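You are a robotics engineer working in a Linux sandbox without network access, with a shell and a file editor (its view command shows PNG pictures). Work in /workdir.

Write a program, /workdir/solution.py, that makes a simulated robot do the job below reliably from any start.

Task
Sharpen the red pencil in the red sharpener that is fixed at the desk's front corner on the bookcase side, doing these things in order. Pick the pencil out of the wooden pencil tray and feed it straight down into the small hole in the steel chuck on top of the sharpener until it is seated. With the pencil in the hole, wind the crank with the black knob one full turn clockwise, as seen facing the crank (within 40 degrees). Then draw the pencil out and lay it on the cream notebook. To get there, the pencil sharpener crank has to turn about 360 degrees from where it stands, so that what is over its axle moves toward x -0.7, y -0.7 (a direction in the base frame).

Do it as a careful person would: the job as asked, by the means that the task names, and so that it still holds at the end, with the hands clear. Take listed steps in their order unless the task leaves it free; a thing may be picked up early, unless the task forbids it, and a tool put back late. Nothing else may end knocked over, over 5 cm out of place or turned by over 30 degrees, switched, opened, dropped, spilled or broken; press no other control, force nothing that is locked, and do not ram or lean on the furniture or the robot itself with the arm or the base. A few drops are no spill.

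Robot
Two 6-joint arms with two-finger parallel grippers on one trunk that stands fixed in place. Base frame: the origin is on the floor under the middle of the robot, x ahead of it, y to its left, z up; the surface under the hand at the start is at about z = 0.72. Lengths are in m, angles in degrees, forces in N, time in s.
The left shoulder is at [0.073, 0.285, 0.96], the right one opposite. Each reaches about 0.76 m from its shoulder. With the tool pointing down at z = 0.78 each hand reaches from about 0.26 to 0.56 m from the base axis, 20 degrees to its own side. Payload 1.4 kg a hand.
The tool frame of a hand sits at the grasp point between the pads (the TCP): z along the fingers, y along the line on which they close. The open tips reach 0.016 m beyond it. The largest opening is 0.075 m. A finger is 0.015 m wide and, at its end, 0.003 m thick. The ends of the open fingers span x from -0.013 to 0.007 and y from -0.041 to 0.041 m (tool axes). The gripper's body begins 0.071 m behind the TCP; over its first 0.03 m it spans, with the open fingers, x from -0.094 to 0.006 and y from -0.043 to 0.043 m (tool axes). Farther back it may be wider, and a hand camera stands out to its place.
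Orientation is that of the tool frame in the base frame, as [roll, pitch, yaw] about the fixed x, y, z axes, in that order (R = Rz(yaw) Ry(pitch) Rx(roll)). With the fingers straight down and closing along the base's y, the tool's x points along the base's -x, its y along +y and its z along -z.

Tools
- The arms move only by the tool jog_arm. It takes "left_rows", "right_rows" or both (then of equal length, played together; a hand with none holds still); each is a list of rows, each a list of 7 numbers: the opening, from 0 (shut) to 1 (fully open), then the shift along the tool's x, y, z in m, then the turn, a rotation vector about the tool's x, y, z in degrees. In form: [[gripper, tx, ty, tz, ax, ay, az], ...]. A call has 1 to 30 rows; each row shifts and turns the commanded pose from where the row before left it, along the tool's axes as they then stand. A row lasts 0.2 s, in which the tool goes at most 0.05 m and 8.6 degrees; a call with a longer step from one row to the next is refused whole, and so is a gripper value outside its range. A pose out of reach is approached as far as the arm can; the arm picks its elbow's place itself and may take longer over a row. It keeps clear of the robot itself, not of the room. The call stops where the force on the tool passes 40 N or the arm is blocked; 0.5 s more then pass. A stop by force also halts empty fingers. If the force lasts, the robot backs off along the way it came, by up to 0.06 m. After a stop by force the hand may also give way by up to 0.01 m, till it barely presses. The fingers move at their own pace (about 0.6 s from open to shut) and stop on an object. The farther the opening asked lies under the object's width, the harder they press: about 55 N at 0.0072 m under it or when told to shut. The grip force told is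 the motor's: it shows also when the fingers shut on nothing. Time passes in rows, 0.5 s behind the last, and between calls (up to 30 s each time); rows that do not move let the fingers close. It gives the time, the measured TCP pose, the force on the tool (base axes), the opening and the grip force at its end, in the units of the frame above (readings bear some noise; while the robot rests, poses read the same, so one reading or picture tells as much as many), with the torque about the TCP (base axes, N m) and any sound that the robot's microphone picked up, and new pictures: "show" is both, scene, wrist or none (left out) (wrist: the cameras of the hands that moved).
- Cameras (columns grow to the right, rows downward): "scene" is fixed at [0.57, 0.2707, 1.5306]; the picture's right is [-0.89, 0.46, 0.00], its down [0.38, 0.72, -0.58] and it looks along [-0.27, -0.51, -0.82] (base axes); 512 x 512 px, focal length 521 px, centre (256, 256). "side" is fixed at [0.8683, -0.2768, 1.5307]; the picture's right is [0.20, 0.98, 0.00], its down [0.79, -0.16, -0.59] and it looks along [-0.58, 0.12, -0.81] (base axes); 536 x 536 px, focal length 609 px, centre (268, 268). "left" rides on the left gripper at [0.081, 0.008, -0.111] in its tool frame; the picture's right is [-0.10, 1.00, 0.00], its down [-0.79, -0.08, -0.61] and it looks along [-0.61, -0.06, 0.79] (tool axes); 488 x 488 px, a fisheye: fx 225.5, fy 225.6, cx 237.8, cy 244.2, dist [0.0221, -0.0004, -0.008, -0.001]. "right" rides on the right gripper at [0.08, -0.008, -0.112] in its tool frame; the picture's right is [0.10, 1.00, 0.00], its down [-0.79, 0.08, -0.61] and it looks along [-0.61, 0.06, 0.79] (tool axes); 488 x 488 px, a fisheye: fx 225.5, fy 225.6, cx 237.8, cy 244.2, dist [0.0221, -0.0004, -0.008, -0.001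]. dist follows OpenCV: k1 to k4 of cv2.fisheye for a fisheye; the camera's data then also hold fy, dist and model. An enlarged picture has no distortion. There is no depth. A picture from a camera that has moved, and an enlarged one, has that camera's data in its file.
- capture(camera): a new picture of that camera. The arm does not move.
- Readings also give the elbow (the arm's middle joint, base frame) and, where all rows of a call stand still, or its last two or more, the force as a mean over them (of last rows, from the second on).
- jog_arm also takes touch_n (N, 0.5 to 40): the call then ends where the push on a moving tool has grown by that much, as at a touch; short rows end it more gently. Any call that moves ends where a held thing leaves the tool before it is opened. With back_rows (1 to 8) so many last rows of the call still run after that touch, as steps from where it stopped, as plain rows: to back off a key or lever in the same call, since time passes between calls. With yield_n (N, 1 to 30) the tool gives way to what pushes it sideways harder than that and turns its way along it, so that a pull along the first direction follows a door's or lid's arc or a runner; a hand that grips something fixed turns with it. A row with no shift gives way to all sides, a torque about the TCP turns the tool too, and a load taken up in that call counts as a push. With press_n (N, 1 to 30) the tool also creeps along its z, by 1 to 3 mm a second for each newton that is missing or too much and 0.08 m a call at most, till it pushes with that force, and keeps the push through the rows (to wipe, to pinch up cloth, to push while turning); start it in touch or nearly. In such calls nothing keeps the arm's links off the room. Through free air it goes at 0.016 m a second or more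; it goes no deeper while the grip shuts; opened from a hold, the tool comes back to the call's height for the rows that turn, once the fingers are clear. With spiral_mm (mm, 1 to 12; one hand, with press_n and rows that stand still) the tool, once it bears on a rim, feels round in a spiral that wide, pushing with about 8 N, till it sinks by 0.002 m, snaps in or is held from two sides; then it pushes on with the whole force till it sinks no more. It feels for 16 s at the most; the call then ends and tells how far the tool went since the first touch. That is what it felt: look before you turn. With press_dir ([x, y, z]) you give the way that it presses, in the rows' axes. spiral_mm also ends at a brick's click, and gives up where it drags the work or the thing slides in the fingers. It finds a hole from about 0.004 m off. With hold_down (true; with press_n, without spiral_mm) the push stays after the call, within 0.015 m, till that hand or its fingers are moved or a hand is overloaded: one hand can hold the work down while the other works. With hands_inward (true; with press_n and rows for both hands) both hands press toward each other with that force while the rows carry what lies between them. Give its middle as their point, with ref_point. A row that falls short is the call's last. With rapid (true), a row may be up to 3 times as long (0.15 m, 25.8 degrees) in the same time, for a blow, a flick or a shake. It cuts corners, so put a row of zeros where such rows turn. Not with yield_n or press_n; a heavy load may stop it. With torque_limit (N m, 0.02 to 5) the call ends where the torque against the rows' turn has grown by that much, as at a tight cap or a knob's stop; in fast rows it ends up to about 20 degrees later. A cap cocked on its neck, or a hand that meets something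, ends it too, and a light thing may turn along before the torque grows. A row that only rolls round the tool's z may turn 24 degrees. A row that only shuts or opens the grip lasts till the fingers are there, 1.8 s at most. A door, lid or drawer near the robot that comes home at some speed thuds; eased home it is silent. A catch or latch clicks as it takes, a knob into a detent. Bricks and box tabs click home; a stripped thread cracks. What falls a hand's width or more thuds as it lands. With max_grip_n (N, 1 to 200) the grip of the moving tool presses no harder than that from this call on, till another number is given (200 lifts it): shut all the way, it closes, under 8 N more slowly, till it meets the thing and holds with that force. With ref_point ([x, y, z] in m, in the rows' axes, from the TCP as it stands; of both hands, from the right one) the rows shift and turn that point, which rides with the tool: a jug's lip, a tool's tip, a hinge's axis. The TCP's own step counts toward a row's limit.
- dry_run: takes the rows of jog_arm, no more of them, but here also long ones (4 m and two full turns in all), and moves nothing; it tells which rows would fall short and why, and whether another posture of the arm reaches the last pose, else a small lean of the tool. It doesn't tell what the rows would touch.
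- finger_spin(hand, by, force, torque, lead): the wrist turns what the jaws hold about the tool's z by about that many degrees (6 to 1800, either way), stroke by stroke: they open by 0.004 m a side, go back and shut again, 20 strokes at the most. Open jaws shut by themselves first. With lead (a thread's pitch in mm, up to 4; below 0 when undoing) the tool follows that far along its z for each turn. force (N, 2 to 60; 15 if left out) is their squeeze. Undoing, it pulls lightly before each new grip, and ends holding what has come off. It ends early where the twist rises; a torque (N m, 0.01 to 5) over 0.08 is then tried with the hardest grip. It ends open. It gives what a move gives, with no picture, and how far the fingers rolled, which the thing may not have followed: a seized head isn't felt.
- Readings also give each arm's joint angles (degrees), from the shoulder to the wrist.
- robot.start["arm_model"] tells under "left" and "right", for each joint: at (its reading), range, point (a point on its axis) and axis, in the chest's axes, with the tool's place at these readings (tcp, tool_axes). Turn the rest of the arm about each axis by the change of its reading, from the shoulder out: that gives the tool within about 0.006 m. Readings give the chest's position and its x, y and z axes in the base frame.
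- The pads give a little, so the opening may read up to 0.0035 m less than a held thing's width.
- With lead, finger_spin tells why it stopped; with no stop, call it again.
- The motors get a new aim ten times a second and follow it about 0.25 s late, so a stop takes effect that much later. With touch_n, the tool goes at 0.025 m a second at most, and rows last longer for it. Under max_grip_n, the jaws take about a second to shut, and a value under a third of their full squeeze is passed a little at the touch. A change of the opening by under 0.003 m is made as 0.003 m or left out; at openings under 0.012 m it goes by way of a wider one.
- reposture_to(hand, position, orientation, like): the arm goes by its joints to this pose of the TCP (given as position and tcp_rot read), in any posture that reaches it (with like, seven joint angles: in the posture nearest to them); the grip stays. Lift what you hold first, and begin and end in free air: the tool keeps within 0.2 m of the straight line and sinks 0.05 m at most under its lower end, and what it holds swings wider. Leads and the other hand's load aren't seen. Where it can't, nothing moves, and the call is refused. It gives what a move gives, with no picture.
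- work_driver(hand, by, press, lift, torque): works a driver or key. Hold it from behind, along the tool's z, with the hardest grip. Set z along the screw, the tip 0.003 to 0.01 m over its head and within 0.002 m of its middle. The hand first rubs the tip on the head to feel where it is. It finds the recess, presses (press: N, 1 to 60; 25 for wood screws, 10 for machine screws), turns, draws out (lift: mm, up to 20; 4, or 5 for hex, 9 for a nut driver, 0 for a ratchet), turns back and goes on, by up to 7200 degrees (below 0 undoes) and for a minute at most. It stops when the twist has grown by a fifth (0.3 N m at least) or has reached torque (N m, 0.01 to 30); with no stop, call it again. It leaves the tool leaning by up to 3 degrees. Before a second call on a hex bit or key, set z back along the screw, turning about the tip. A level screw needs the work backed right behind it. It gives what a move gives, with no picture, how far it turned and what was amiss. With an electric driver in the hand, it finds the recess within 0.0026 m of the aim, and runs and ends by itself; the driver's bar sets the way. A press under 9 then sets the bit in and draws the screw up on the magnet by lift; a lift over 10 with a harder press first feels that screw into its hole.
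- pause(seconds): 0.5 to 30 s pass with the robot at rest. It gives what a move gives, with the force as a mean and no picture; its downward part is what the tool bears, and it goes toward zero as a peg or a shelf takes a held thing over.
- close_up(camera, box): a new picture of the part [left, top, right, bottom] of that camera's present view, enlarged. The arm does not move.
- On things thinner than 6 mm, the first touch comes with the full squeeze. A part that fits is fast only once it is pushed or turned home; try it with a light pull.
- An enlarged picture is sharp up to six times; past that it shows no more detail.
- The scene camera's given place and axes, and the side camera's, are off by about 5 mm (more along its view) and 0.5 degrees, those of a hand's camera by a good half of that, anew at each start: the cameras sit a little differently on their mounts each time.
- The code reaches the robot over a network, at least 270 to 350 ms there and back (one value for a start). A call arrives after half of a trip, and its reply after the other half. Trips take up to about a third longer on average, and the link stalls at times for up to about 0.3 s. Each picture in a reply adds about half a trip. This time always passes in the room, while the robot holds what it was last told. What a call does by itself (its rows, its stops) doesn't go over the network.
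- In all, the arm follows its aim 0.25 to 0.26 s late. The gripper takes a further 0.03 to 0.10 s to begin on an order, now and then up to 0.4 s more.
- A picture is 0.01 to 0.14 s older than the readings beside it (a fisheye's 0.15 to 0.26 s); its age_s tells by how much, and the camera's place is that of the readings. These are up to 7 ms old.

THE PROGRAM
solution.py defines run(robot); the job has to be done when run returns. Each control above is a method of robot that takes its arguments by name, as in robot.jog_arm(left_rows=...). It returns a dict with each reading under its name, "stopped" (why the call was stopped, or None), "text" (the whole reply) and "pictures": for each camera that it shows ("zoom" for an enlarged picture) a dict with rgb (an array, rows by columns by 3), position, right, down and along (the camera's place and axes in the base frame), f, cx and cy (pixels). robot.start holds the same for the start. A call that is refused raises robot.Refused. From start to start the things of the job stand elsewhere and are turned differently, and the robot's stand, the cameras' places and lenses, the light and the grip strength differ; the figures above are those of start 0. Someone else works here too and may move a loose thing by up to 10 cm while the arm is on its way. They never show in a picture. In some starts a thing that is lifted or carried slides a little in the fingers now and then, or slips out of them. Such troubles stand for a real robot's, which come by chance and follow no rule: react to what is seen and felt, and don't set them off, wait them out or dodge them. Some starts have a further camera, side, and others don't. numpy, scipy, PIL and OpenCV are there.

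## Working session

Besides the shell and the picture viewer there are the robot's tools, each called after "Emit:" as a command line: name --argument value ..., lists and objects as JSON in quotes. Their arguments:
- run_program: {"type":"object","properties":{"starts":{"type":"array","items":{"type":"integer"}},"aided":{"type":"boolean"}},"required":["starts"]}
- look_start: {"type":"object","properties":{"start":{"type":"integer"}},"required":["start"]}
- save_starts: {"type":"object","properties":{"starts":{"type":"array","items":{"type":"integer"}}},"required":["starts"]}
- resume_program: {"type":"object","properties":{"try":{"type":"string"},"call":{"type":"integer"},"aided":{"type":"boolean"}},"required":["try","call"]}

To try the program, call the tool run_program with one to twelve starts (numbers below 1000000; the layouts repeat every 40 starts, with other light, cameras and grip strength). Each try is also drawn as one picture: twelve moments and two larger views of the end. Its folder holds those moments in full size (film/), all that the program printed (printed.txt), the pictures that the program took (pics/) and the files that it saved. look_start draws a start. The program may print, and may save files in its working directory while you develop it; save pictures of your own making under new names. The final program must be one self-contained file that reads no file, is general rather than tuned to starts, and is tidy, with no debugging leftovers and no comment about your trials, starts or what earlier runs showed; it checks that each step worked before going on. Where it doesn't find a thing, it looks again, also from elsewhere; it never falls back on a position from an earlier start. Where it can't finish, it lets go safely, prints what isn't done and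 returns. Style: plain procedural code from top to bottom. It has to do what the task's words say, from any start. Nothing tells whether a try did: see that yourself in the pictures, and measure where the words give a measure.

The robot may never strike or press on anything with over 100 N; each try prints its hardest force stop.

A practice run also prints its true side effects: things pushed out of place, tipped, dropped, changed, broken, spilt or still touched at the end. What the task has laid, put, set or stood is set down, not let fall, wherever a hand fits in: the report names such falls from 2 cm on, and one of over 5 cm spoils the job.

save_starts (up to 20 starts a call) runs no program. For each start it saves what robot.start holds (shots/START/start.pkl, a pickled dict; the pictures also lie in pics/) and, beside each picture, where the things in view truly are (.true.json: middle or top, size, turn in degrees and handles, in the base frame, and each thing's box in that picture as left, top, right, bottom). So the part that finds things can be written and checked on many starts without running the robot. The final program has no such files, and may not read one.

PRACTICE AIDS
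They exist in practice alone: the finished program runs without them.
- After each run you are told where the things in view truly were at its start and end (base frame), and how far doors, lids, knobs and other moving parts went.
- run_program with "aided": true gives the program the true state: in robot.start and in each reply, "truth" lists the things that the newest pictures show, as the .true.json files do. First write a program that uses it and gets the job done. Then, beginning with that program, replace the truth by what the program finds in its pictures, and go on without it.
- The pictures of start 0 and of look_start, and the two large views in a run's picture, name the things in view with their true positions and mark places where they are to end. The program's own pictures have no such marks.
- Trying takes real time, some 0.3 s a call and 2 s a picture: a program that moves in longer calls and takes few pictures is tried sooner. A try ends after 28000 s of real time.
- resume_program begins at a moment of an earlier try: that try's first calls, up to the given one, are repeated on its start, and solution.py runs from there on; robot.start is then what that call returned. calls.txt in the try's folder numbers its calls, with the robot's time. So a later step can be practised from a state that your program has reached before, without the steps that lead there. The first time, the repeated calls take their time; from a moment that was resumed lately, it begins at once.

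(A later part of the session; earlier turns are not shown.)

View /workdir/v/a.png

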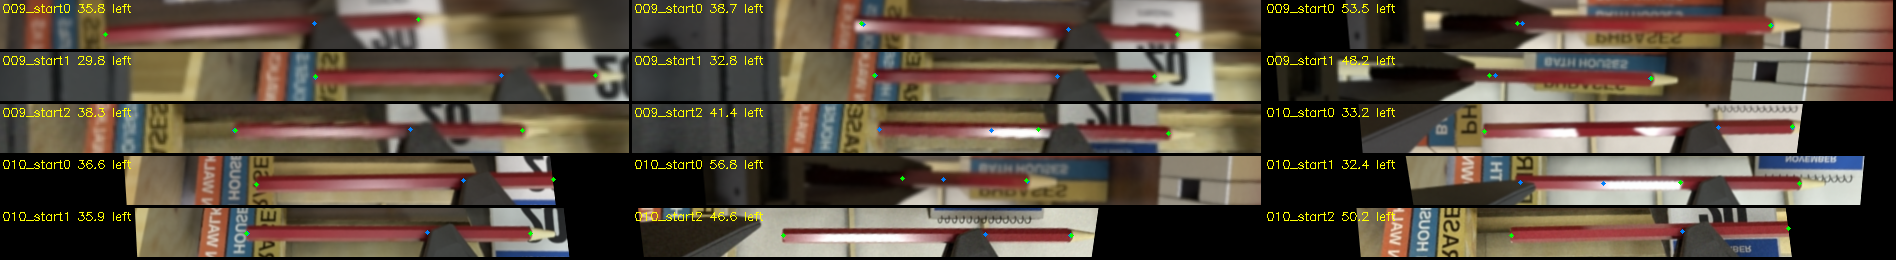

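```bash
cd /workdir && wc -l p*.py && cat p1_head.py p2_find.py
```

```text
  206 p1_head.py
  119 p2_find.py
   22 p2a.py
  219 p3_move.py
  395 p4_steps.py
   70 p9_dev.py
 1031 total
"""Sharpen the red pencil and lay it on the notebook.

The right hand picks the pencil up and passes it to the left, which feeds it into the chuck
and winds the crank. The right hand then draws the pencil out and lays it on the notebook.
Lengths are in metres and angles in degrees.
"""
import itertools

import cv2
import numpy as np
from scipy import ndimage
from scipy.optimize import least_squares
from scipy.spatial.transform import Rotation

# Directions. The task names the way in which the top of the crank moves; the desk's front
# edge runs that way, and the crank's axle points square to it, out of the desk.
UP = np.array([0.0, 0.0, 1.0])
ALONG = np.array([-1.0, -1.0, 0.0]) / np.sqrt(2)
FRONT = np.cross(ALONG, UP)
TOOL_X, TOOL_Y, TOOL_Z = np.eye(3)

# Sizes of the things.
DESK_Z = 0.72
DESK_MIDDLE, DESK_REACH = np.array([0.48, -0.18, DESK_Z]), 0.35
LYING_Z = DESK_Z + 0.0075
PENCIL_LENGTH, CONE_LENGTH = 0.157, 0.012
BOOK_LENGTH, BOOK_WIDTH, BOOK_Z = 0.15, 0.11, DESK_Z + 0.012
CHUCK_Z, HOLE_DEPTH = DESK_Z + 0.122, 0.04
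AXLE_Z, CRANK_RADIUS = DESK_Z + 0.066, 0.035
KNOB_OUT, KNOB_RADIUS = 0.085, 0.0125

# How far from its point the pencil is held: for picking up, for feeding and for drawing out.
PICK_HOLD, FEED_HOLD, DRAW_HOLD = 0.048, 0.118, 0.1

# Places in the robot's reach: where the hands meet, and where the right one looks round from.
MEETING = np.array([0.42, -0.14, 0.92])
LOOKOUTS = np.array([[0.38, -0.36, 1.0], [0.38, -0.14, 1.02], [0.26, -0.42, 1.0]])

# Points of a hand, in its tool frame.
FINGERTIP = np.array([0.005, 0.0, 0.016])
LENS = np.array([0.08, 0.0, -0.111])

# An open finger's outline as its hand's camera sees it: outward from the middle, and back
# from the fingertip.
FINGER_OUTLINE = 0.001 * np.array([[39.3, 40], [38, 25], [37.2, 12], [37.2, 3], [39.5, 1],
                                   [42, 2], [48, 10], [55, 18], [64, 25.5]])


# ------------------------------------------------------------------------------ geometry

def unit(vector):
    return vector / np.linalg.norm(vector, axis=-1, keepdims=True)


def flat(vector):
    return vector * [1.0, 1.0, 0.0]


def turn(axis, angle):
    return cv2.Rodrigues(np.asarray(axis, float) * np.radians(angle))[0]


def frame(x, z):
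    """Tool orientation with the fingers along z and the camera's side toward x."""
    x = unit(x - z * (x @ z))
    return np.column_stack([x, np.cross(z, x), z])


def facing(side, pitch):
    """Tool orientation that comes in from a level direction, pointing down by pitch."""
    return frame(-UP, -side * np.cos(np.radians(pitch)) - UP * np.sin(np.radians(pitch)))


def angle_between(a, b):
    return np.degrees(np.arccos(np.clip(unit(a) @ unit(b), -1.0, 1.0)))


# ------------------------------------------------------------------------------- cameras

def camera_of(picture):
    return dict(picture, axes=np.column_stack([picture[k] for k in ("right", "down", "along")]))


def lens_factor(camera, angle):
    return 1 + sum(k * angle ** (2 * i + 2) for i, k in enumerate(camera["dist"]))


def to_pixels(camera, points):
    x, y, z = np.moveaxis((points - camera["position"]) @ camera["axes"], -1, 0)
    if camera.get("model") == "fisheye":
        radius = np.hypot(x, y) + 1e-9
        angle = np.minimum(np.arctan2(radius, z), 1.4)
        scale = angle * lens_factor(camera, angle) / radius
    else:
        scale = 1 / np.maximum(z, 1e-6)
    return np.stack([camera["cx"] + camera["f"] * x * scale,
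                     camera["cy"] + camera.get("fy", camera["f"]) * y * scale], axis=-1)


def fisheye_rays(camera, pixels):
    x = (pixels[..., 0] - camera["cx"]) / camera["f"]
    y = (pixels[..., 1] - camera["cy"]) / camera["fy"]
    radius = angle = np.hypot(x, y) + 1e-9
    for _ in range(6):
        angle = radius / lens_factor(camera, angle)
    scale = np.sin(angle) / radius
    return np.stack([x * scale, y * scale, np.cos(angle)], axis=-1) @ camera["axes"].T


def orientation_error(camera):
    """The turn that takes a hand camera from its reading to where it truly looks.

    Most straight edges in the room are upright or run along or square to the desk.
    """
    grey = cv2.cvtColor(camera["rgb"], cv2.COLOR_RGB2GRAY)
    found = cv2.createLineSegmentDetector().detect((255 * (grey / 255) ** 0.7).astype(np.uint8))[0]
    if found is None:
        return np.eye(3)
    ends = found.reshape(-1, 2, 2).astype(float)
    lengths = np.linalg.norm(ends[:, 0] - ends[:, 1], axis=1)
    x, y = ((ends.mean(axis=1) - [camera["cx"], camera["cy"]]) / camera["f"]).T
    on_gripper = (y > -0.2) & (np.abs(x) < np.minimum(0.66, 0.48 + 0.8 * y))
    keep = (lengths > 10) & (np.hypot(x, y) < 1.08) & ~on_gripper
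    rays, lengths = fisheye_rays(camera, ends[keep]), lengths[keep]
    normals = unit(np.cross(rays[:, 0], rays[:, 1]))
    room = np.array([ALONG, FRONT, UP])

    guesses = np.radians(list(itertools.product(np.arange(-9, 9.1, 1.5), repeat=3)))
    misfits = np.abs(room @ Rotation.from_rotvec(guesses).as_matrix() @ normals.T).min(axis=1)
    support = np.exp(-(misfits / np.radians(1.5)) ** 2) @ lengths
    support *= np.exp(-(guesses ** 2).sum(axis=1) / np.radians(25) ** 2)
    error = cv2.Rodrigues(guesses[support.argmax()])[0]
    for width in np.radians([2, 1.5, 1.2, 1, 1, 0.8, 0.8, 0.8]):
        turned = normals @ error.T
        nearest = room[np.abs(turned @ room.T).argmin(axis=1)]
        misfit, slope = (turned * nearest).sum(axis=1), np.cross(turned, nearest)
        weighted = slope.T * lengths / (1 + (misfit / width) ** 2) ** 2
        error = cv2.Rodrigues(-np.linalg.solve(weighted @ slope + np.eye(3), weighted @ misfit))[0] @ error
    return error


def log_colours(camera, points):
    """Logarithms of red, green and blue where the camera sees a 2-d array of points."""
    pixels = to_pixels(camera, points).astype(np.float32)
    picture = cv2.GaussianBlur(camera["rgb"].astype(np.float32), (0, 0), 0.6)
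    return np.log(cv2.remap(picture, pixels, None, cv2.INTER_LINEAR) + 12)


def mount_error(camera, tcp, tool):
    """How far a hand camera sits from its given place, in tool axes, judged by the open fingers."""
    lens = tool.T @ (camera["position"] - tcp)
    down = unit(np.cross(FINGERTIP - lens, [0.0, 1.0, 0.0]))
    outline = np.linspace(FINGER_OUTLINE[:-1], FINGER_OUTLINE[1:], 7)[1:-1]
    outward = unit(np.diff(FINGER_OUTLINE, axis=0))[:, ::-1] * [1, -1]
    planes = np.array([[[0, sign, 0], down] for sign in (-1, 1)])
    error = np.zeros(3)
    for reach, step in ((0.007, 0.001), (0.0015, 0.00025)):
        guesses = error + list(itertools.product(steps(reach, step), repeat=3))
        warmth = []
        for gap in (0.001, -0.001):
            points = (FINGERTIP + (outline + gap * outward)[:, None] @ planes).reshape(-1, 3)
            warmth.append(log_colours(camera, tcp + (points - guesses[:, None]) @ tool.T) @ [2, 0, -1])
        contrast = (warmth[0] - warmth[1]).reshape(len(guesses), len(outline), -1).mean(axis=1)
        scores = np.arcsinh(contrast / 0.05).mean(axis=1) - 2000 * (guesses ** 2).sum(axis=1)
        error = guesses[scores.argmax()]
    return error


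def grid(origin, across, down, xs, ys):
    """Points of a plane: columns run along across, rows along down."""
    return origin + xs[None, :, None] * across + ys[:, None, None] * down


def steps(reach, step):
    count = int(round(reach / step))
    return np.arange(-count, count + 1) * step


def redness(colours):
    return colours[..., 0] - 2 * colours[..., 1] + colours[..., 2]


def box_mean(image, step, size, offset=(0.0, 0.0)):
    """For each pixel, the mean over a box of that size which lies that far from it."""
    blurred = cv2.blur(image, tuple(2 * int(side / step / 2) + 1 for side in size))
    shift = np.float32([[1, 0, -offset[0] / step], [0, 1, -offset[1] / step]])
    return cv2.warpAffine(blurred, shift, image.shape[::-1], borderMode=cv2.BORDER_REPLICATE)


def best_match(camera, origin, across, down, reach, step, angles, rate):
    """Lay the picture on a plane and find where, and turned how, rate(colours) is highest.

    Returns the score, the place and the direction of the matched image's rows.
    """
    offsets = steps(reach, step)
    image = log_colours(camera, grid(origin, across, down, offsets, offsets))
    middle, best = len(offsets) // 2, (-np.inf, origin, across)
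    for angle in angles:
        spin = cv2.getRotationMatrix2D((middle, middle), float(angle), 1.0)
        scores = rate(cv2.warpAffine(image, spin, image.shape[:2], borderMode=cv2.BORDER_REPLICATE))
        row, column = np.unravel_index(scores.argmax(), scores.shape)
        if scores[row, column] > best[0]:
            spin = turn(np.cross(across, down), angle)
            place = origin + spin @ (offsets[column] * across + offsets[row] * down)
            best = (scores[row, column], place, spin @ across)
    return best


# ------------------------------------------------------------------------ finding things

def find_hole(camera, guess, reach):
    """The middle of the dark square in the chuck's top, or None."""
    step = 0.0003

    def rate(colours):
        light = colours.mean(axis=2)
        tint = np.abs(redness(colours)) + np.abs(colours[..., 0] - colours[..., 2])
        rims = [box_mean(light, step, size, offset) for side in (-0.009, 0.009)
                for size, offset in (((0.007, 0.012), (side, 0)), ((0.012, 0.007), (0, side)))]
        rim = (np.min(rims, axis=0) + np.mean(rims, axis=0)) / 2
        return rim - box_mean(light, step, (0.01, 0.01)) - 0.5 * box_mean(tint, step, (0.03, 0.03))

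    score, place, _ = best_match(camera, guess, ALONG, FRONT, reach + 0.02, step, [0], rate)
    return place if score > 0.25 else None


def find_sharpener(camera):
    """The hole of the sharpener: a red block with the steel chuck on top. Or None."""
    step = 0.004
    offsets = steps(DESK_REACH, step)
    points = grid(DESK_MIDDLE + UP * 0.055, ALONG, FRONT, offsets, offsets)
    red = np.clip(redness(log_colours(camera, points)), 0.4, 1.1) - 0.4
    scores = box_mean(red, step, (0.075, 0.075)) - box_mean(red, step, (0.2, 0.2))
    peaks = (scores == ndimage.maximum_filter(scores, 25)) & (scores > 0.1)
    for place in points[peaks][np.argsort(-scores[peaks])]:
        hole = find_hole(camera, flat(place) + UP * CHUCK_Z, 0.04)
        if hole is not None:
            return hole
    return None


def find_book(camera, guess, reach):
    """The notebook's middle and the direction of its long side, or None."""
    step = 0.003

    def rate(colours):
        light, contrasts = colours[..., 2], []
        on_pencil = cv2.dilate(redness(colours), np.ones((3, 3))) > 0.5
        light = np.where(on_pencil, ndimage.grey_closing(light, 9), light)
        for side in (-1, 1):
            for size, half in (((0.009, 0.8 * BOOK_WIDTH), np.array([BOOK_LENGTH / 2, 0])),
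                               ((0.8 * BOOK_LENGTH, 0.009), np.array([0, BOOK_WIDTH / 2]))):
                inner, outer = (box_mean(light, step, size, side * (half + gap * unit(half)))
                                for gap in (-0.007, 0.009))
                contrasts.append(inner - outer)
        size = (0.85 * BOOK_LENGTH, 0.85 * BOOK_WIDTH)
        spread = np.sqrt(np.abs(box_mean(light ** 2, step, size) - box_mean(light, step, size) ** 2))
        return np.tanh(np.array(contrasts) / 0.6).mean(axis=0) - spread

    score, place, direction = best_match(camera, flat(guess) + UP * BOOK_Z, ALONG, FRONT,
                                         reach + 0.1, step, range(0, 180, 4), rate)
    return (place, direction) if score > 0.55 else None


def find_red_bar(camera, guess, across, down, reach, angles, length):
    """A point on the pencil's red shaft, as it appears in a plane, and its direction. Or None."""
    step = 0.0015 if reach > 0.15 else 0.001

    def rate(colours):
        red = redness(colours)
        flanks = [box_mean(red, step, (0.008, 0.003), (0, side))
                  for side in (-0.022, -0.0075, 0.0075, 0.022)]
        ridge = box_mean(red, step, (0.008, 0.005)) - np.max(flanks, axis=0)
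        return box_mean(np.tanh(np.maximum(ridge, 0) / 0.4), step, (length, 0))

    score, place, direction = best_match(camera, guess, across, down, reach + length / 2, step,
                                         angles, rate)
    return (place, direction) if score > 0.35 else None


def trace_shaft(camera, place, direction, normal):
    """Follow the red shaft in the plane with this normal: its front and rear end, or None."""
    step = 0.0005
    xs, ys = steps(PENCIL_LENGTH, step), steps(0.02, step)
    for _ in range(3):
        sideways = np.cross(normal, direction)
        points = grid(place, direction, sideways, xs, ys)
        red, green, blue = np.exp(log_colours(camera, points)).transpose(2, 0, 1)
        crimson = cv2.blur(np.maximum(red - green - 1.5 * np.maximum(green - blue, 0), 0), (5, 1))
        raised = cv2.morphologyEx(crimson, cv2.MORPH_TOPHAT, np.ones((29, 1), np.uint8))
        raised[np.abs(ys) > 0.006] = 0
        level = max(np.median(raised.max(axis=0)[np.abs(xs) < 0.025]), 10)
        inside = np.clip(5 * raised / level - 1.3, 0, 1)
        inside = cv2.morphologyEx(inside, cv2.MORPH_CLOSE, np.ones((11, 1), np.uint8))  # over glare
        widths = inside.sum(axis=0) * step
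        runs, _ = ndimage.label(ndimage.binary_closing(widths > 0.0025, np.ones(35)))
        run = runs == 1 + np.bincount(runs, minlength=2)[1:].argmax()
        if run.sum() * step < 0.03:
            return None
        middles = ys @ inside[:, run] / (inside[:, run].sum(axis=0) + 1e-9)
        line = np.polyfit(xs[run], middles, 1, w=np.minimum(widths[run], 0.007) ** 3)
        ends = np.array([place + x * direction + np.polyval(line, x) * sideways for x in xs[run][[-1, 0]]])
        place, direction = ends.mean(axis=0), unit(ends[0] - ends[1])
    return ends


def cone_contrast(camera, end, outward):
    """How much the stretch beyond an end of the lying shaft stands out as bare wood."""
    points = grid(end + 0.004 * outward, outward, np.cross(UP, outward),
                  steps(0.004, 0.001), np.array([-0.007, 0.0, 0.007]))
    one_side, middle, other_side = log_colours(camera, points)
    contrast = middle - (one_side + other_side) / 2
    return np.maximum(contrast[:, 1], 2 * (contrast[:, 1] - contrast[:, 2])).mean()


def find_knob(camera, axle):
    """The middle of the black knob, as it appears in the crank's plane, or None."""
    offsets = steps(CRANK_RADIUS + 0.025, 0.001)
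    places = grid(axle, ALONG, UP, offsets, offsets).reshape(-1, 1, 3)
    circle = KNOB_RADIUS * np.array([turn(FRONT, angle) @ UP for angle in range(0, 360, 15)])
    rings = np.array([log_colours(camera, places + share * circle) for share in (0.3, 0.6, 0.85, 1.2)])
    not_black = 2 * rings.max(axis=3) - rings.min(axis=3)
    disc = not_black[:3].mean(axis=(0, 2))
    scores = np.tanh((not_black[3] - not_black[2]) / 0.4).mean(axis=1) - (disc - disc.min())
    return places[scores.argmax(), 0] if scores.max() > 0.4 else None
```

```bash
cd /workdir && cat p3_move.py
```

```text
# -------------------------------------------------------------------------------- moving

def pose(rig, side):
    """Where a hand is and how it is truly turned."""
    read = Rotation.from_euler("xyz", rig[side + "_tcp_rot"], degrees=True).as_matrix()
    return np.array(rig[side + "_position"]), rig["error"][side] @ read


def reaches(rig, side, position, tool):
    """Whether the arm gets to this pose with some room left in every joint."""
    model, moving = rig["arm_model"][side], [0, 1, 3, 4, 5, 6]
    chest, chest_axes = np.array(rig["chest position"]), np.array(rig["chest axes"]).T
    wanted = rig["error"][side].T @ tool
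    low, high = (np.array(model["range"])[moving] + [4, -4]).T
    low[2] = max(low[2], 32)  # a nearly straight elbow tracks badly

    def misfit(angles):
        place, axes = np.array(model["tcp"]), np.array(model["tool_axes"]).T
        for joint, angle in zip(moving[::-1], angles[::-1]):
            spin, point = turn(model["axis"][joint], angle - model["at"][joint]), model["point"][joint]
            place, axes = point + spin @ (place - point), spin @ axes
        return np.r_[chest + chest_axes @ place - position, 0.2 * (chest_axes @ axes - wanted).ravel()]

    start = np.clip(np.array(rig[side + "_joint angles"])[moving], low, high)
    return np.abs(least_squares(misfit, start, bounds=(low, high), max_nfev=40).fun).max() < 0.001


def holds(rig, side):
    return rig["opening"][side] == 0 and 0.003 < rig[side + "_gripper_width"] < 0.0105


def follow(rig, side, poses, **options):
    """Take a hand through these poses, the first of which is where it stands."""
    rows = []
    for (start, tool), (end, next_tool) in zip(poses, poses[1:]):
        shift = tool.T @ rig["error"][side] @ (end - start)
        spin = Rotation.from_matrix(tool.T @ next_tool).as_rotvec(degrees=True)
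        rows.append([rig["opening"][side]] + shift.tolist() + spin.tolist())
    for first in range(0, len(rows), 30):
        rig.update(rig["robot"].jog_arm(**{side + "_rows": rows[first:first + 30]}, **options))
        if rig["holder"] == side and not holds(rig, side):
            rig["holder"] = None
            raise RuntimeError(f"the pencil left the {side} hand")
        if rig["stopped"] and "press_n" not in options:
            raise RuntimeError(rig["stopped"])


def move(rig, side, position, tool, within=0.015, pace=0.03):
    """Go straight to a pose, and make up for the soft joints till the hand is within that of it."""
    shortfall = np.zeros(3)
    for correction in range(10):
        start, start_tool = pose(rig, side)
        spin = Rotation.from_matrix(start_tool.T @ tool).as_rotvec(degrees=True)
        distance, angle = np.linalg.norm(position - start), np.linalg.norm(spin)
        if correction and distance < within and angle < 1 + 150 * within:
            return
        if np.linalg.norm(shortfall) > 0.03:
            raise RuntimeError(f"the {side} hand does not get to its place")
        shares = np.linspace(0, 1, 2 + int(max(distance / pace, angle / 7)))
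        follow(rig, side, [(start + share * (position - start), start_tool @ turn(spin, share))
                           for share in shares])
        if correction:
            shortfall += position - pose(rig, side)[0]


def shift(rig, side, offset, pace=0.03):
    position, tool = pose(rig, side)
    move(rig, side, position + offset, tool, pace=pace)


def press_down(rig, side, force, seconds, **options):
    """Let a hand creep straight down till it pushes with that force."""
    position, tool = pose(rig, side)
    way = tool.T @ rig["error"][side] @ -UP
    follow(rig, side, [(position, tool)] * (1 + 5 * seconds), press_n=force, press_dir=way.tolist(), **options)


def back_off(rig, side, distance):
    shift(rig, side, -distance * pose(rig, side)[1][:, 2], pace=0.015)


def grip(rig, side, opening, **options):
    rig["opening"][side] = opening
    if rig["holder"] == side:
        rig["holder"] = None
    follow(rig, side, [pose(rig, side)] * 2, **options)


def take_pencil(rig, side, point, direction):
    """Shut a hand on the pencil, which has its point there, and note how it sits in the hand."""
    grip(rig, side, 0, max_grip_n=200)
    if not holds(rig, side):
        raise RuntimeError(f"the {side} hand missed the pencil")
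    rig["holder"] = side
    note_pencil(rig, point, direction)


def note_pencil(rig, point, direction):
    position, tool = pose(rig, rig["holder"])
    rig["held"] = (tool.T @ (point - position), tool.T @ direction)


def held_pencil(rig):
    """The held pencil's point and direction."""
    position, tool = pose(rig, rig["holder"])
    return position + tool @ rig["held"][0], tool @ rig["held"][1]


def carrying_pose(rig, point, direction, like):
    """The pose, turned about like that, which gives the held pencil this point and direction."""
    tool = Rotation.align_vectors(direction, like @ rig["held"][1])[0].as_matrix() @ like
    return point - tool @ rig["held"][0], tool


# ------------------------------------------------------------------------------- looking

def true_camera(rig, name, picture):
    camera = dict(camera_of(picture), name=name)
    if name in rig["error"]:
        (tcp, tool), error = pose(rig, name), rig["error"][name]
        camera["position"] = tcp + error @ (camera["position"] - tcp) + tool @ rig["mount"][name]
        camera["axes"] = error @ camera["axes"]
    return camera


def look(rig, name):
    """A new picture. From a hand's camera it also tells how that hand is truly turned."""
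    picture = rig["robot"].capture(camera=name)["pictures"][name]
    if name in rig["error"]:
        rig["error"][name] = orientation_error(camera_of(picture))
    return true_camera(rig, name, picture)


def enlarge(rig, camera, points):
    """A new, enlarged picture of the part of a camera's view that holds these points."""
    pixels, size = to_pixels(camera, np.array(points)), len(camera["rgb"])
    half = np.clip(np.ptp(pixels, axis=0).max() / 2 + 15, size / 12, size / 2)
    middle = np.clip((pixels.min(axis=0) + pixels.max(axis=0)) / 2, half, size - half)
    box = [int(edge) for edge in (*(middle - half), *(middle + half))]
    reply = rig["robot"].close_up(camera=camera["name"], box=box)
    return true_camera(rig, camera["name"], reply["pictures"]["zoom"])


def views(rig):
    """Pictures to search in: the fixed cameras', then the right hand's from above the desk."""
    for name in rig["fixed"]:
        yield look(rig, name)
    for place in LOOKOUTS:
        rise(rig, "right")
        move(rig, "right", place, frame(ALONG, -UP))
        yield look(rig, "right")
        yield look(rig, "scene")


def rise(rig, side):
    """Lift a hand above the things on the desk."""
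    position, _ = pose(rig, side)
    if position[2] < 0.86:
        inward = unit(flat(np.array(rig[side + "_elbow"]) - position))
        shift(rig, side, (0.88 - position[2]) * (UP + 0.3 * inward))


def spot_lying_pencil(rig, camera, guess, reach):
    """The lying pencil's point and the direction that it points in, or None."""
    bar = find_red_bar(camera, flat(guess) + UP * LYING_Z, ALONG, FRONT, reach, range(-90, 90, 2), 0.13)
    if bar is None:
        return None
    place, direction = bar
    camera = enlarge(rig, camera, [place + 0.11 * direction, place - 0.11 * direction])
    ends = trace_shaft(camera, place, direction, UP)
    if ends is None or np.linalg.norm(ends[0] - ends[1]) < 0.11:
        return None
    direction = unit(ends[0] - ends[1])
    front, rear = cone_contrast(camera, ends[0], direction), cone_contrast(camera, ends[1], -direction)
    if rear > front:
        ends, direction = ends[::-1], -direction
    return ends[0] + CONE_LENGTH * direction, direction


def spot_held_shaft(camera, place, direction, length):
    """The front and rear end of a shaft that is in the air about there, or None."""
    sideways = unit(np.cross(camera["position"] - place, direction))
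    bar = find_red_bar(camera, place, direction, sideways, 0.025, np.arange(-20, 21), length)
    return None if bar is None else trace_shaft(camera, *bar, np.cross(direction, sideways))


def cross_rays(rays):
    """The point nearest to some lines, each given by two points on it."""
    squares = [np.eye(3) - np.outer(unit(b - a), unit(b - a)) for a, b in rays]
    return np.linalg.solve(sum(squares), sum(square @ a for square, (a, _) in zip(squares, rays)))


def cross_sightings(sightings):
    """A shaft's front end, rear end and direction, from two cameras' places and the ends seen."""
    normals = [unit(np.cross(*(ends - lens))) for lens, ends in sightings]
    offsets = [normal @ lens for normal, (lens, _) in zip(normals, sightings)]
    direction = unit(np.cross(*normals))
    base = np.linalg.solve(normals + [direction], offsets + [0.0])
    front, rear = np.mean([[cross_rays([(base, base + direction), (lens, end)]) for end in ends]
                           for lens, ends in sightings], axis=0)
    return front, rear, direction * np.sign(direction @ (front - rear))


def survey_shaft(rig, side, tool, stands, place, direction):
    """Measure a shaft that is in the air about there, by looking from two places of a hand."""
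    sightings = []
    for position in stands:
        move(rig, side, position, tool, 0.006)
        camera = enlarge(rig, look(rig, side), [place + 0.08 * direction, place - 0.08 * direction])
        ends = spot_held_shaft(camera, place, direction, 0.06)
        if ends is None:
            raise RuntimeError(f"the {side} hand does not see the pencil")
        sightings.append((camera["position"], ends))
    front, rear, seen = cross_sightings(sightings)
    if angle_between(seen, direction) > 25 or np.linalg.norm(np.cross(place - front, seen)) > 0.045:
        raise RuntimeError(f"the {side} hand's views of the pencil do not agree")
    return front, rear, seen
```

```bash
cd /workdir && cat p4_steps.py; cat p9_dev.py; cat build.sh
```

```text
# ----------------------------------------------------------------- picking and laying down

def above(rig, place, direction):
    """A pose from which the right hand's camera sees all of a thing that lies there."""
    for lean in (0, 10, 20, 30, 40):
        for heading in (direction, ALONG):
            tool = frame(heading, -UP) @ turn(TOOL_Y, -lean)
            position = flat(place) - heading * (0.02 - 0.005 * lean) + UP * 0.89
            if reaches(rig, "right", position, tool):
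                return position, tool
    raise RuntimeError("the right hand cannot look from there")


def locate_pencil(rig):
    """Find the lying pencil, and end with the right hand above it."""
    for camera in views(rig):
        pencil = spot_lying_pencil(rig, camera, DESK_MIDDLE, DESK_REACH)
        for _ in range(3):
            if pencil is None:
                break
            middle = pencil[0] - PENCIL_LENGTH / 2 * pencil[1]
            rise(rig, "right")
            move(rig, "right", *above(rig, middle, pencil[1] * np.sign(pencil[1] @ ALONG)))
            pencil = spot_lying_pencil(rig, look(rig, "right"), middle, 0.13)
            if pencil and np.linalg.norm(pencil[0] - PENCIL_LENGTH / 2 * pencil[1] - middle) < 0.04:
                return pencil
    raise RuntimeError("the pencil is not to be seen")


def picking_tilt(rig, spot, direction):
    """How the right hand leans and rolls from straight down to reach a spot of the pencil."""
    for roll, lean in itertools.product((0, 10, -10, 20, -20), (20, 25, 30, 35, 40, 10, 0)):
        tilt = turn(TOOL_X, roll) @ turn(TOOL_Y, -lean)
        tool = frame(direction, -UP) @ tilt
        if all(reaches(rig, "right", spot + UP * height - tool @ FINGERTIP, tool) for height in (-0.01, 0.04)):
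            return tilt
    return None


def pick_up(rig):
    """Pick the lying pencil up with the right fingertips; the wrong way round if need be."""
    grip(rig, "right", 1.0)
    point, direction = locate_pencil(rig)
    for sense in (1, -1):
        spot = point - PICK_HOLD * direction
        tilt = picking_tilt(rig, spot, direction)
        if tilt is not None:
            break
        point, direction = point - (PENCIL_LENGTH + CONE_LENGTH * sense) * direction, -direction
    else:
        raise RuntimeError("the pencil is out of reach")
    rig["opening"]["right"] = 0.23
    for height, within in ((0.045, 0.005), (0.018, 0.0015), (0.016, 0.001), (0.016, 0.001)):
        tool = frame(direction, -UP) @ tilt
        move(rig, "right", spot + UP * height - tool @ FINGERTIP, tool, within)
        camera = enlarge(rig, look(rig, "right"), [spot + 0.06 * direction, spot - 0.03 * direction])
        bar = find_red_bar(camera, spot + 0.01 * direction, direction, np.cross(UP, direction),
                           0.015, np.arange(-8, 9), 0.05)
        ends = bar and trace_shaft(camera, *bar, UP)
        if ends is None or np.linalg.norm(ends[0] + CONE_LENGTH * direction - point) > 0.025:
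            raise RuntimeError("the pencil is no longer where it was")
        direction = unit(ends[0] - ends[1])
        point = ends[0] + CONE_LENGTH * direction
        spot = point - PICK_HOLD * direction
        position, tool = pose(rig, "right")
        if height < 0.02 and abs((position + tool @ FINGERTIP - spot) @ np.cross(UP, direction)) < 0.0015:
            break
    press_down(rig, "right", 3, 3)
    position, tool = pose(rig, "right")
    tips = position + tool @ FINGERTIP
    to_point = (point - tips) @ direction - (PENCIL_LENGTH + CONE_LENGTH) * (sense < 0)
    take_pencil(rig, "right", tips + 0.003 * UP + to_point * direction, sense * direction)
    shift(rig, "right", 0.04 * UP, pace=0.01)
    rise(rig, "right")


def put_down(rig, middle, directions):
    """Set the held pencil down with its middle there, in the first direction that the arm allows."""
    side, sense = rig["holder"], np.sign(rig["held"][1][0])
    for roll, direction in itertools.product((0, 10, -10, 20, -20, 30, -30, 45, -45), directions):
        like = frame(sense * direction, -UP) @ turn(TOOL_X, roll)
        position, tool = carrying_pose(rig, middle + PENCIL_LENGTH / 2 * direction, direction, like)
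        body = position + np.outer(np.linspace(-0.07, 0.09, 5), tool[:, 0]) - 0.09 * tool[:, 2]
        if (np.linalg.norm(flat(body - rig["hole"]), axis=1).min() > 0.09
                and all(reaches(rig, side, position + UP * height, tool) for height in (0.0, 0.05))):
            break
    else:
        raise RuntimeError("the place for the pencil is out of reach")
    move(rig, side, flat(position) + UP * max(pose(rig, side)[0][2] - 0.03, position[2] + 0.05), tool)
    move(rig, side, position + 0.025 * UP, tool, 0.004)
    press_down(rig, side, 2, 4)
    if pose(rig, side)[0][2] > position[2] + 0.02:
        raise RuntimeError("the pencil does not get down")
    grip(rig, side, 0.3)
    shift(rig, side, 0.04 * UP, pace=0.01)
    rise(rig, side)


def put_aside(rig):
    """Set the held pencil down beside the sharpener, pointing away from it as far as can be."""
    middle = flat(rig["hole"]) + 0.2 * ALONG - 0.03 * FRONT + UP * (BOOK_Z + 0.004)
    put_down(rig, middle, [turn(UP, angle) @ ALONG for angle in sorted(range(-180, 180, 30), key=abs)])


# ------------------------------------------------------------------------------- feeding

def taking_tool(direction):
    """How the left hand is turned to take a level pencil, leaning away from the right hand."""
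    inward = facing(FRONT, 25)[:, 2]
    return frame(direction, unit(inward - direction * (direction @ inward))) @ turn(TOOL_Y, 30)


def hand_over(rig):
    """Pass the pencil from the right hand to the left, which takes it near its rear end."""
    like = frame(ALONG, -UP)
    move(rig, "right", *carrying_pose(rig, MEETING + PICK_HOLD * ALONG, ALONG, like), 0.005)
    look(rig, "right")
    point, direction = held_pencil(rig)
    spot, tool = point - FEED_HOLD * direction, taking_tool(direction)
    rig["opening"]["left"] = 0.7
    stands = [spot - 0.09 * tool[:, 2] - 0.05 * UP, spot - 0.06 * tool[:, 2] + 0.01 * UP]
    _, rear, direction = survey_shaft(rig, "left", tool, stands, spot + 0.005 * direction, direction)
    point = rear + PENCIL_LENGTH * direction
    move(rig, "left", point - FEED_HOLD * direction, taking_tool(direction), 0.002, pace=0.012)
    take_pencil(rig, "left", point, direction)
    grip(rig, "right", 0.4)
    back_off(rig, "right", 0.07)


def watch_chuck(rig):
    """Bring the right hand's camera to look down on the chuck, and find the hole in its view."""
    side = turn(UP, 15) @ ALONG
    tool = facing(side, 48)
    rig["opening"]["right"] = 1.0
    rise(rig, "right")
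    move(rig, "right", rig["hole"] + 0.23 * side + 0.18 * UP - tool @ LENS, tool)
    camera = look(rig, "right")
    hole = find_hole(enlarge(rig, camera, [rig["hole"] + 0.04 * UP, rig["hole"] - 0.04 * UP]), rig["hole"], 0.03)
    if hole is None:
        raise RuntimeError("the right hand does not see the hole")
    rig["hole"] = hole
    return camera


def aim_pencil(rig, cameras, holes):
    """Measure the pencil in the left hand against the hole. Returns how far off its point is.

    Each hand's camera sees the pencil beside the hole, so its own place hardly matters.
    """
    point, direction = held_pencil(rig)
    offset, sightings = point - holes["left"], []
    for name, camera in cameras.items():
        guess = holes[name] + offset
        camera = enlarge(rig, camera, [holes[name] - 0.02 * UP, guess - 0.07 * direction])
        ends = spot_held_shaft(camera, guess - 0.045 * direction, direction, 0.05)
        hole = find_hole(camera, holes[name], 0.025)
        if ends is None or hole is None:
            raise RuntimeError(f"the {name} hand does not see the pencil and the hole")
        holes[name] = hole
        sightings.append((camera["position"] - hole, ends - hole))
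    shoulder, _, direction = cross_sightings(sightings)
    offset = shoulder + CONE_LENGTH * direction
    note_pencil(rig, holes["left"] + offset, direction)
    return np.linalg.norm(flat(offset))


def seated(rig):
    return held_pencil(rig)[0][2] < CHUCK_Z - HOLE_DEPTH + 0.008


def insert(rig):
    """Feed the pencil in the left hand straight down into the hole, and let go of it."""
    like = facing(FRONT, 30)
    move(rig, "left", *carrying_pose(rig, rig["hole"] + 0.055 * UP, -UP, like))
    cameras = {"right": watch_chuck(rig)}
    holes = {"right": rig["hole"], "left": rig["hole"]}
    for height, within in ((0.04, 0.004), (0.02, 0.0015), (0.014, 0.001), (0.012, 0.0007), (0.012, 0.0007)):
        move(rig, "left", *carrying_pose(rig, holes["left"] + height * UP, -UP, like), within)
        cameras["left"] = look(rig, "left")
        if aim_pencil(rig, cameras, holes) < 0.001 and height < 0.02:
            break
    rig["sight of hole"] = (cameras["left"]["position"], holes["left"])
    for height in (0.008, 0.004, 0.001, -0.003, -0.007):
        position, tool = carrying_pose(rig, holes["left"] + height * UP, -UP, like)
        move(rig, "left", position, tool, 0.0015 if height > 0.002 else 0.015)
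    press_down(rig, "left", 5, 4)
    if not seated(rig):
        press_down(rig, "left", 8, 4, spiral_mm=4)
    if not seated(rig):
        raise RuntimeError("the pencil does not seat")
    grip(rig, "left", 0.5)
    shift(rig, "left", 0.09 * FRONT, pace=0.015)


def pencil_stands(rig):
    """Whether the pencil stands seated in the chuck."""
    camera = watch_chuck(rig)
    camera = enlarge(rig, camera, [rig["hole"], rig["hole"] + PENCIL_LENGTH * UP])
    ends = spot_held_shaft(camera, rig["hole"] + 0.05 * UP, -UP, 0.07)
    return ends is not None and -0.035 < ends[1][2] - (CHUCK_Z - HOLE_DEPTH + PENCIL_LENGTH) < 0.015


def feed_pencil(rig):
    if rig["hole"] is None:
        rig["hole"] = next((hole for hole in map(find_sharpener, views(rig)) if hole is not None), None)
        if rig["hole"] is None:
            raise RuntimeError("the sharpener is not to be seen")
    if rig["holder"] is None and "sight of hole" in rig and pencil_stands(rig):
        return
    if rig["holder"] is None:
        pick_up(rig)
    if rig["held"][1] @ TOOL_X < 0:
        put_aside(rig)
        pick_up(rig)
    if rig["holder"] == "right":
        hand_over(rig)
    insert(rig)
    if not pencil_stands(rig):
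        raise RuntimeError("the pencil does not stand in the chuck")


# ------------------------------------------------------------------------------ cranking

def spoke(angle):
    """From the axle to the knob, at an angle that grows clockwise as seen facing the crank."""
    return CRANK_RADIUS * turn(FRONT, -angle) @ ALONG


def spot_knob(rig):
    """Look at the crank from two places in front of it. Returns its angle and where the knob is.

    The knob's distance also tells where on the left hand's line of sight the hole lies, and so
    where the axle is.
    """
    lens, hole = rig["sight of hole"]
    axle, rays = hole + (AXLE_Z - CHUCK_Z) * UP + KNOB_OUT * FRONT, []
    rig["opening"]["left"] = 1.0
    for aside in (-0.035, 0.035):
        move(rig, "left", axle + 0.07 * FRONT + 0.07 * UP + aside * ALONG, facing(FRONT, 30))
        camera = enlarge(rig, look(rig, "left"), [axle + 2 * spoke(angle) for angle in range(0, 360, 90)])
        knob = find_knob(camera, axle)
        if knob is None:
            raise RuntimeError("the knob is not to be seen")
        rays.append((camera["position"], knob))
    knob = cross_rays(rays)
    arm = knob - axle - (hole - lens) * ((knob - axle) @ FRONT) / ((hole - lens) @ FRONT)
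    if abs(np.linalg.norm(arm) - CRANK_RADIUS) > 0.012:
        raise RuntimeError("what looks like the knob is not on the crank")
    return np.degrees(np.arctan2(-arm @ UP, arm @ ALONG)), knob


def stroke(rig, knob, angle, sweep):
    """Take the knob and carry it round by up to half a turn, the hand rolling with it."""
    axle = knob - spoke(angle) + 0.003 * FRONT
    for pitch in (25, 30, 35, 40):
        poses = [(axle + spoke(angle + done), facing(FRONT, pitch) @ turn(TOOL_Z, done - sweep / 2))
                 for done in np.linspace(0, sweep, 31)]
        if all(reaches(rig, "left", *step) for step in poses[::10]):
            break
    position, tool = poses[0]
    rig["opening"]["left"] = 0.65
    move(rig, "left", position - 0.06 * tool[:, 2], tool, 0.006)
    move(rig, "left", position, tool, 0.002, pace=0.012)
    grip(rig, "left", 0, max_grip_n=10)
    if abs(rig["left_gripper_width"] - 2 * KNOB_RADIUS) > 0.007:
        raise RuntimeError("the left hand missed the knob")
    rig["turned"] += sweep / 2
    follow(rig, "left", poses)
    grip(rig, "left", 0.8, max_grip_n=200)
    back_off(rig, "left", 0.06)


def wind_crank(rig):
    """Wind the crank stroke by stroke, and count its turn by where the knob is seen between them."""
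    for _ in range(5):
        angle, knob = spot_knob(rig)
        seen = angle - rig.setdefault("first angle", angle)
        rig["turned"] += (seen - rig["turned"] + 180) % 360 - 180
        if rig["turned"] > 345:
            return
        stroke(rig, knob, angle, min(365 - rig["turned"], 188))
    raise RuntimeError("the crank does not come round")


# ---------------------------------------------------------------- drawing out and laying

def draw_out(rig):
    """Take the standing pencil with the right hand and lift it clear of the chuck."""
    spot = rig["hole"] + (DRAW_HOLD - HOLE_DEPTH) * UP
    for pitch in (0, 5, 10, 15, 20):
        tool = facing(ALONG, pitch)
        stand = spot - 0.06 * tool[:, 2]
        if reaches(rig, "right", stand, tool):
            break
    rig["opening"]["right"] = 0.6
    foot, _, direction = survey_shaft(rig, "right", tool, [stand - 0.05 * FRONT, stand], spot - 0.02 * UP, -UP)
    spot = foot - (DRAW_HOLD - HOLE_DEPTH) * direction
    move(rig, "right", spot - tool @ [0, 0, 0.005], tool, 0.002, pace=0.012)
    take_pencil(rig, "right", spot + DRAW_HOLD * direction, direction)
    position, tool = pose(rig, "right")
    for height in (0.02, 0.04, 0.07):
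        move(rig, "right", position + height * UP, tool, pace=0.005)


def locate_book(rig):
    """Find the notebook, and end with the right hand above it. Returns that hand's picture."""
    searches = (find_book(camera, DESK_MIDDLE, DESK_REACH) for camera in views(rig))
    for book in itertools.chain([rig["book"]], searches):
        for _ in range(3):
            if book is None:
                break
            guess = book[0]
            move(rig, "right", *above(rig, guess, ALONG))
            camera = look(rig, "right")
            book = rig["book"] = find_book(camera, guess, 0.12)
            if book and np.linalg.norm(book[0] - guess) < 0.04:
                return camera
    raise RuntimeError("the notebook is not to be seen")


def lay_pencil(rig):
    if rig["holder"] is None:
        if pencil_stands(rig):
            draw_out(rig)
        else:
            pick_up(rig)
    locate_book(rig)
    middle, long_side = rig["book"]
    directions = [sign * turn(UP, angle) @ long_side for angle in (30, -30, 15, -15, 0, 45, -45) for sign in (1, -1)]
    put_down(rig, middle + 0.004 * UP, [d for d in directions if d @ ALONG * rig["held"][1][0] > -0.1])
    rig["opening"]["right"] = 1.0
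    camera = locate_book(rig)
    middle, long_side = rig["book"]
    pencil = spot_lying_pencil(rig, camera, middle, 0.1)
    if pencil is None:
        raise RuntimeError("the pencil is not to be seen on the notebook")
    offset = pencil[0] - PENCIL_LENGTH / 2 * pencil[1] - middle
    if abs(offset @ long_side) > 0.035 or abs(offset @ np.cross(UP, long_side)) > 0.03:
        raise RuntimeError("the pencil lies off the notebook's middle")


# ------------------------------------------------------------------------------- the job

def set_up(robot):
    """All that the steps share: the newest readings, the hands' errors and what has been seen."""
    pictures = robot.start["pictures"]
    rig = dict(robot.start, robot=robot, holder=None, hole=None, turned=0.0, error={}, mount={}, opening={})
    rig["fixed"] = [name for name in ("scene", "side") if name in pictures]
    rig["book"] = find_book(camera_of(pictures["scene"]), DESK_MIDDLE, DESK_REACH)
    for side in ("left", "right"):
        rig["error"][side], rig["opening"][side] = np.eye(3), 1.0
        camera = camera_of(pictures[side])
        rig["mount"][side] = mount_error(camera, *pose(rig, side))
        rig["error"][side] = orientation_error(camera)
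    return rig


def get_clear(rig):
    """Take both hands away from what they were doing, an empty one first."""
    for side in sorted(("left", "right"), key=lambda side: side == rig["holder"]):
        if rig["holder"] == side:
            shift(rig, side, np.clip(0.92 - held_pencil(rig)[0][2], 0, 0.07) * UP, pace=0.01)
        elif rig[side + "_position"][2] < 0.97:
            grip(rig, side, min(1.0, rig[side + "_gripper_width"] / 0.075 + 0.23), max_grip_n=200)
            back_off(rig, side, 0.04)


def attempt(rig, name, step):
    """Whether a step runs to its end."""
    try:
        step(rig)
        return True
    except (RuntimeError, rig["robot"].Refused) as trouble:
        print(f"Trouble with {name}: {trouble}.")
        return False


def run(robot):
    rig = set_up(robot)
    tasks = [("feeding the pencil into the sharpener", feed_pencil),
             ("winding the crank", wind_crank),
             ("laying the pencil on the notebook", lay_pencil)]
    for number, (name, task) in enumerate(tasks):
        for _ in range(5):
            if attempt(rig, name, task):
                break
            attempt(rig, "getting clear", get_clear)
        else:
            if rig["holder"]:
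                attempt(rig, "putting the pencil aside", put_aside)
            print("Not done: " + ", ".join(name for name, _ in tasks[number:]) + ".")
            return
    print("Done: the pencil is sharpened and lies on the notebook.")


# ---- development only
import pickle, time as _time, traceback
np.set_printoptions(precision=4, suppress=True, linewidth=200)
_LOG = []; _S = {'depth': 0, 'truth': {}, 'rig': None}
def _fmt(x):
    if isinstance(x, dict): return '<%s>' % x.get('name', 'd')
    if isinstance(x, (tuple, list)): return '(' + ' '.join(_fmt(y) for y in x) + ')'
    if isinstance(x, np.ndarray): return np.array2string(x.round(4), separator=',').replace('\n', '').replace(' ', '') if x.size < 8 else '<arr>'
    if isinstance(x, (float, np.floating)): return '%.4g' % x
    return str(x)
def _say(*a): print('%6.1f' % _S.get('t', 0), '  ' * _S['depth'], *a)
def _tr(name):
    t = _S['truth'].get(name)
    return '' if t is None else ' '.join(f'{k}={t[k]}' for k in ('centre', 'top', 'yaw', 'tilt', 'foot_top_z', 'now', 'handles') if k in t)
class _Proxy:
    def __init__(self, robot): self.r = robot; self.start = robot.start; self.Refused = robot.Refused; self.note(robot.start)
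    def note(self, r):
        seen = set()
        for t in r.get('truth', []) or []:
            if t['name'] not in seen: _S['truth'][t['name']] = t; seen.add(t['name'])
        _S['t'] = r.get('time', _S.get('t', 0)); _S['fresh'] = 'pencil' in seen
    def __getattr__(self, n):
        def call(**k):
            r = getattr(self.r, n)(**k); self.note(r)
            extra = [l for l in r['text'].split('\n') if not l.startswith(('time', 'left_', 'right_', 'chest', 'stops so', 'stopped')) and l.strip() and 'joints allow' not in l]
            if n == 'jog_arm':
                _S['n'] = _S.get('n', 0) + 1
                if extra or r.get('stopped'): _say('!!', r.get('stopped'), ' | '.join(extra)[:400])
            return r
        return call
def _wrap(name, show=None, step=False):
    f = globals()[name]
    def g(*a, **k):
        if step: _say('>', name); _S['depth'] += 1
        try: r = f(*a, **k)
        finally:
            if step: _S['depth'] -= 1
        if show: show(name, a, k, r)
        return r
    globals()[name] = g
def _finder(truth):
    def show(name, a, k, r):
        _LOG.append((name, _S['t'], a, r, dict(_S['truth']))); _say(name, a[0].get('name'), _fmt(r), 'score %.2f' % _S.get('score', 0), '|', _tr(truth))
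    return show
def _score(name, a, k, r): _S['score'] = r[0]
def _move(name, a, k, r):
    rig, side, p, R = a[:4]; q, Q = pose(rig, side)
    _say('move', side, _fmt(p), 'err', ((q - p) * 1000).round(1), '%.1fdeg' % np.degrees(Rotation.from_matrix(Q @ R.T).magnitude()), 'n', _S.pop('n', 0), 'F', rig[side + '_contact_force'], 'w', rig[side + '_gripper_width'], 'q', np.delete(np.round(rig[side + '_joint angles']).astype(int), 2))
def _look(name, a, k, r):
    _LOG.append((name, _S['t'], (r,), None, dict(_S['truth'])))
    if a[1] in a[0]['error']: _say('look', a[1], 'E', Rotation.from_matrix(a[0]['error'][a[1]]).as_rotvec(degrees=True).round(1))
def _plain(name, a, k, r): _say(name, _fmt(r))
def _held(name, a, k, r): _say(name, _fmt(r), 'held', _fmt(held_pencil(a[0])), 'in tool', _fmt(a[0]['held']), '|', _tr('pencil'))
def _grip(name, a, k, r): _say('grip', a[1], a[2], a[0][a[1] + '_gripper_width'], a[0][a[1] + '_finger_force'], a[0][a[1] + '_contact_force'])
def _press(name, a, k, r):
    rig, side = a[:2]; p, R = pose(rig, side); _S.pop('n', 0)
    _say('press', side, _fmt(a[2:]), k, 'tcp', _fmt(p), 'tip', _fmt(p + R @ FINGERTIP), 'F', rig[side + '_contact_force'], 'held', _fmt(held_pencil(rig)) if rig['holder'] else '')
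_wrap('press_down', _press); _wrap('cross_sightings', _plain)
_wrap('best_match', _score)
for _n, _t in (('find_hole', 'sharpener hole'), ('find_book', 'stamp book'), ('find_red_bar', 'pencil'), ('trace_shaft', 'pencil'), ('find_knob', 'pencil sharpener crank')): _wrap(_n, _finder(_t))
_wrap('move', _move); _wrap('look', _look); _wrap('grip', _grip); _wrap('aim_pencil', _held); _wrap('take_pencil', _held)
for _n in ('cone_contrast', 'mount_error', 'pencil_stands', 'spot_knob'): _wrap(_n, _plain)
for _n in ('pick_up', 'put_down', 'hand_over', 'insert', 'stroke', 'draw_out', 'locate_book', 'locate_pencil', 'get_clear', 'wind_crank'): _wrap(_n, step=True)
_run = run
def run(robot):
    try: _run(_Proxy(robot))
    except Exception: print(traceback.format_exc())
    finally: pickle.dump(_LOG, open('log.pkl', 'wb')); print(('.' * 99 + '\n') * 20)
#!/bin/bash
cd /workdir; cat p1_head.py p2_find.py p3_move.py p4_steps.py > final.py
if [ "$1" = final ]; then cp final.py solution.py; else cat final.py p9_dev.py > solution.py; fi
python3 -m py_compile solution.py && wc -l final.py
```

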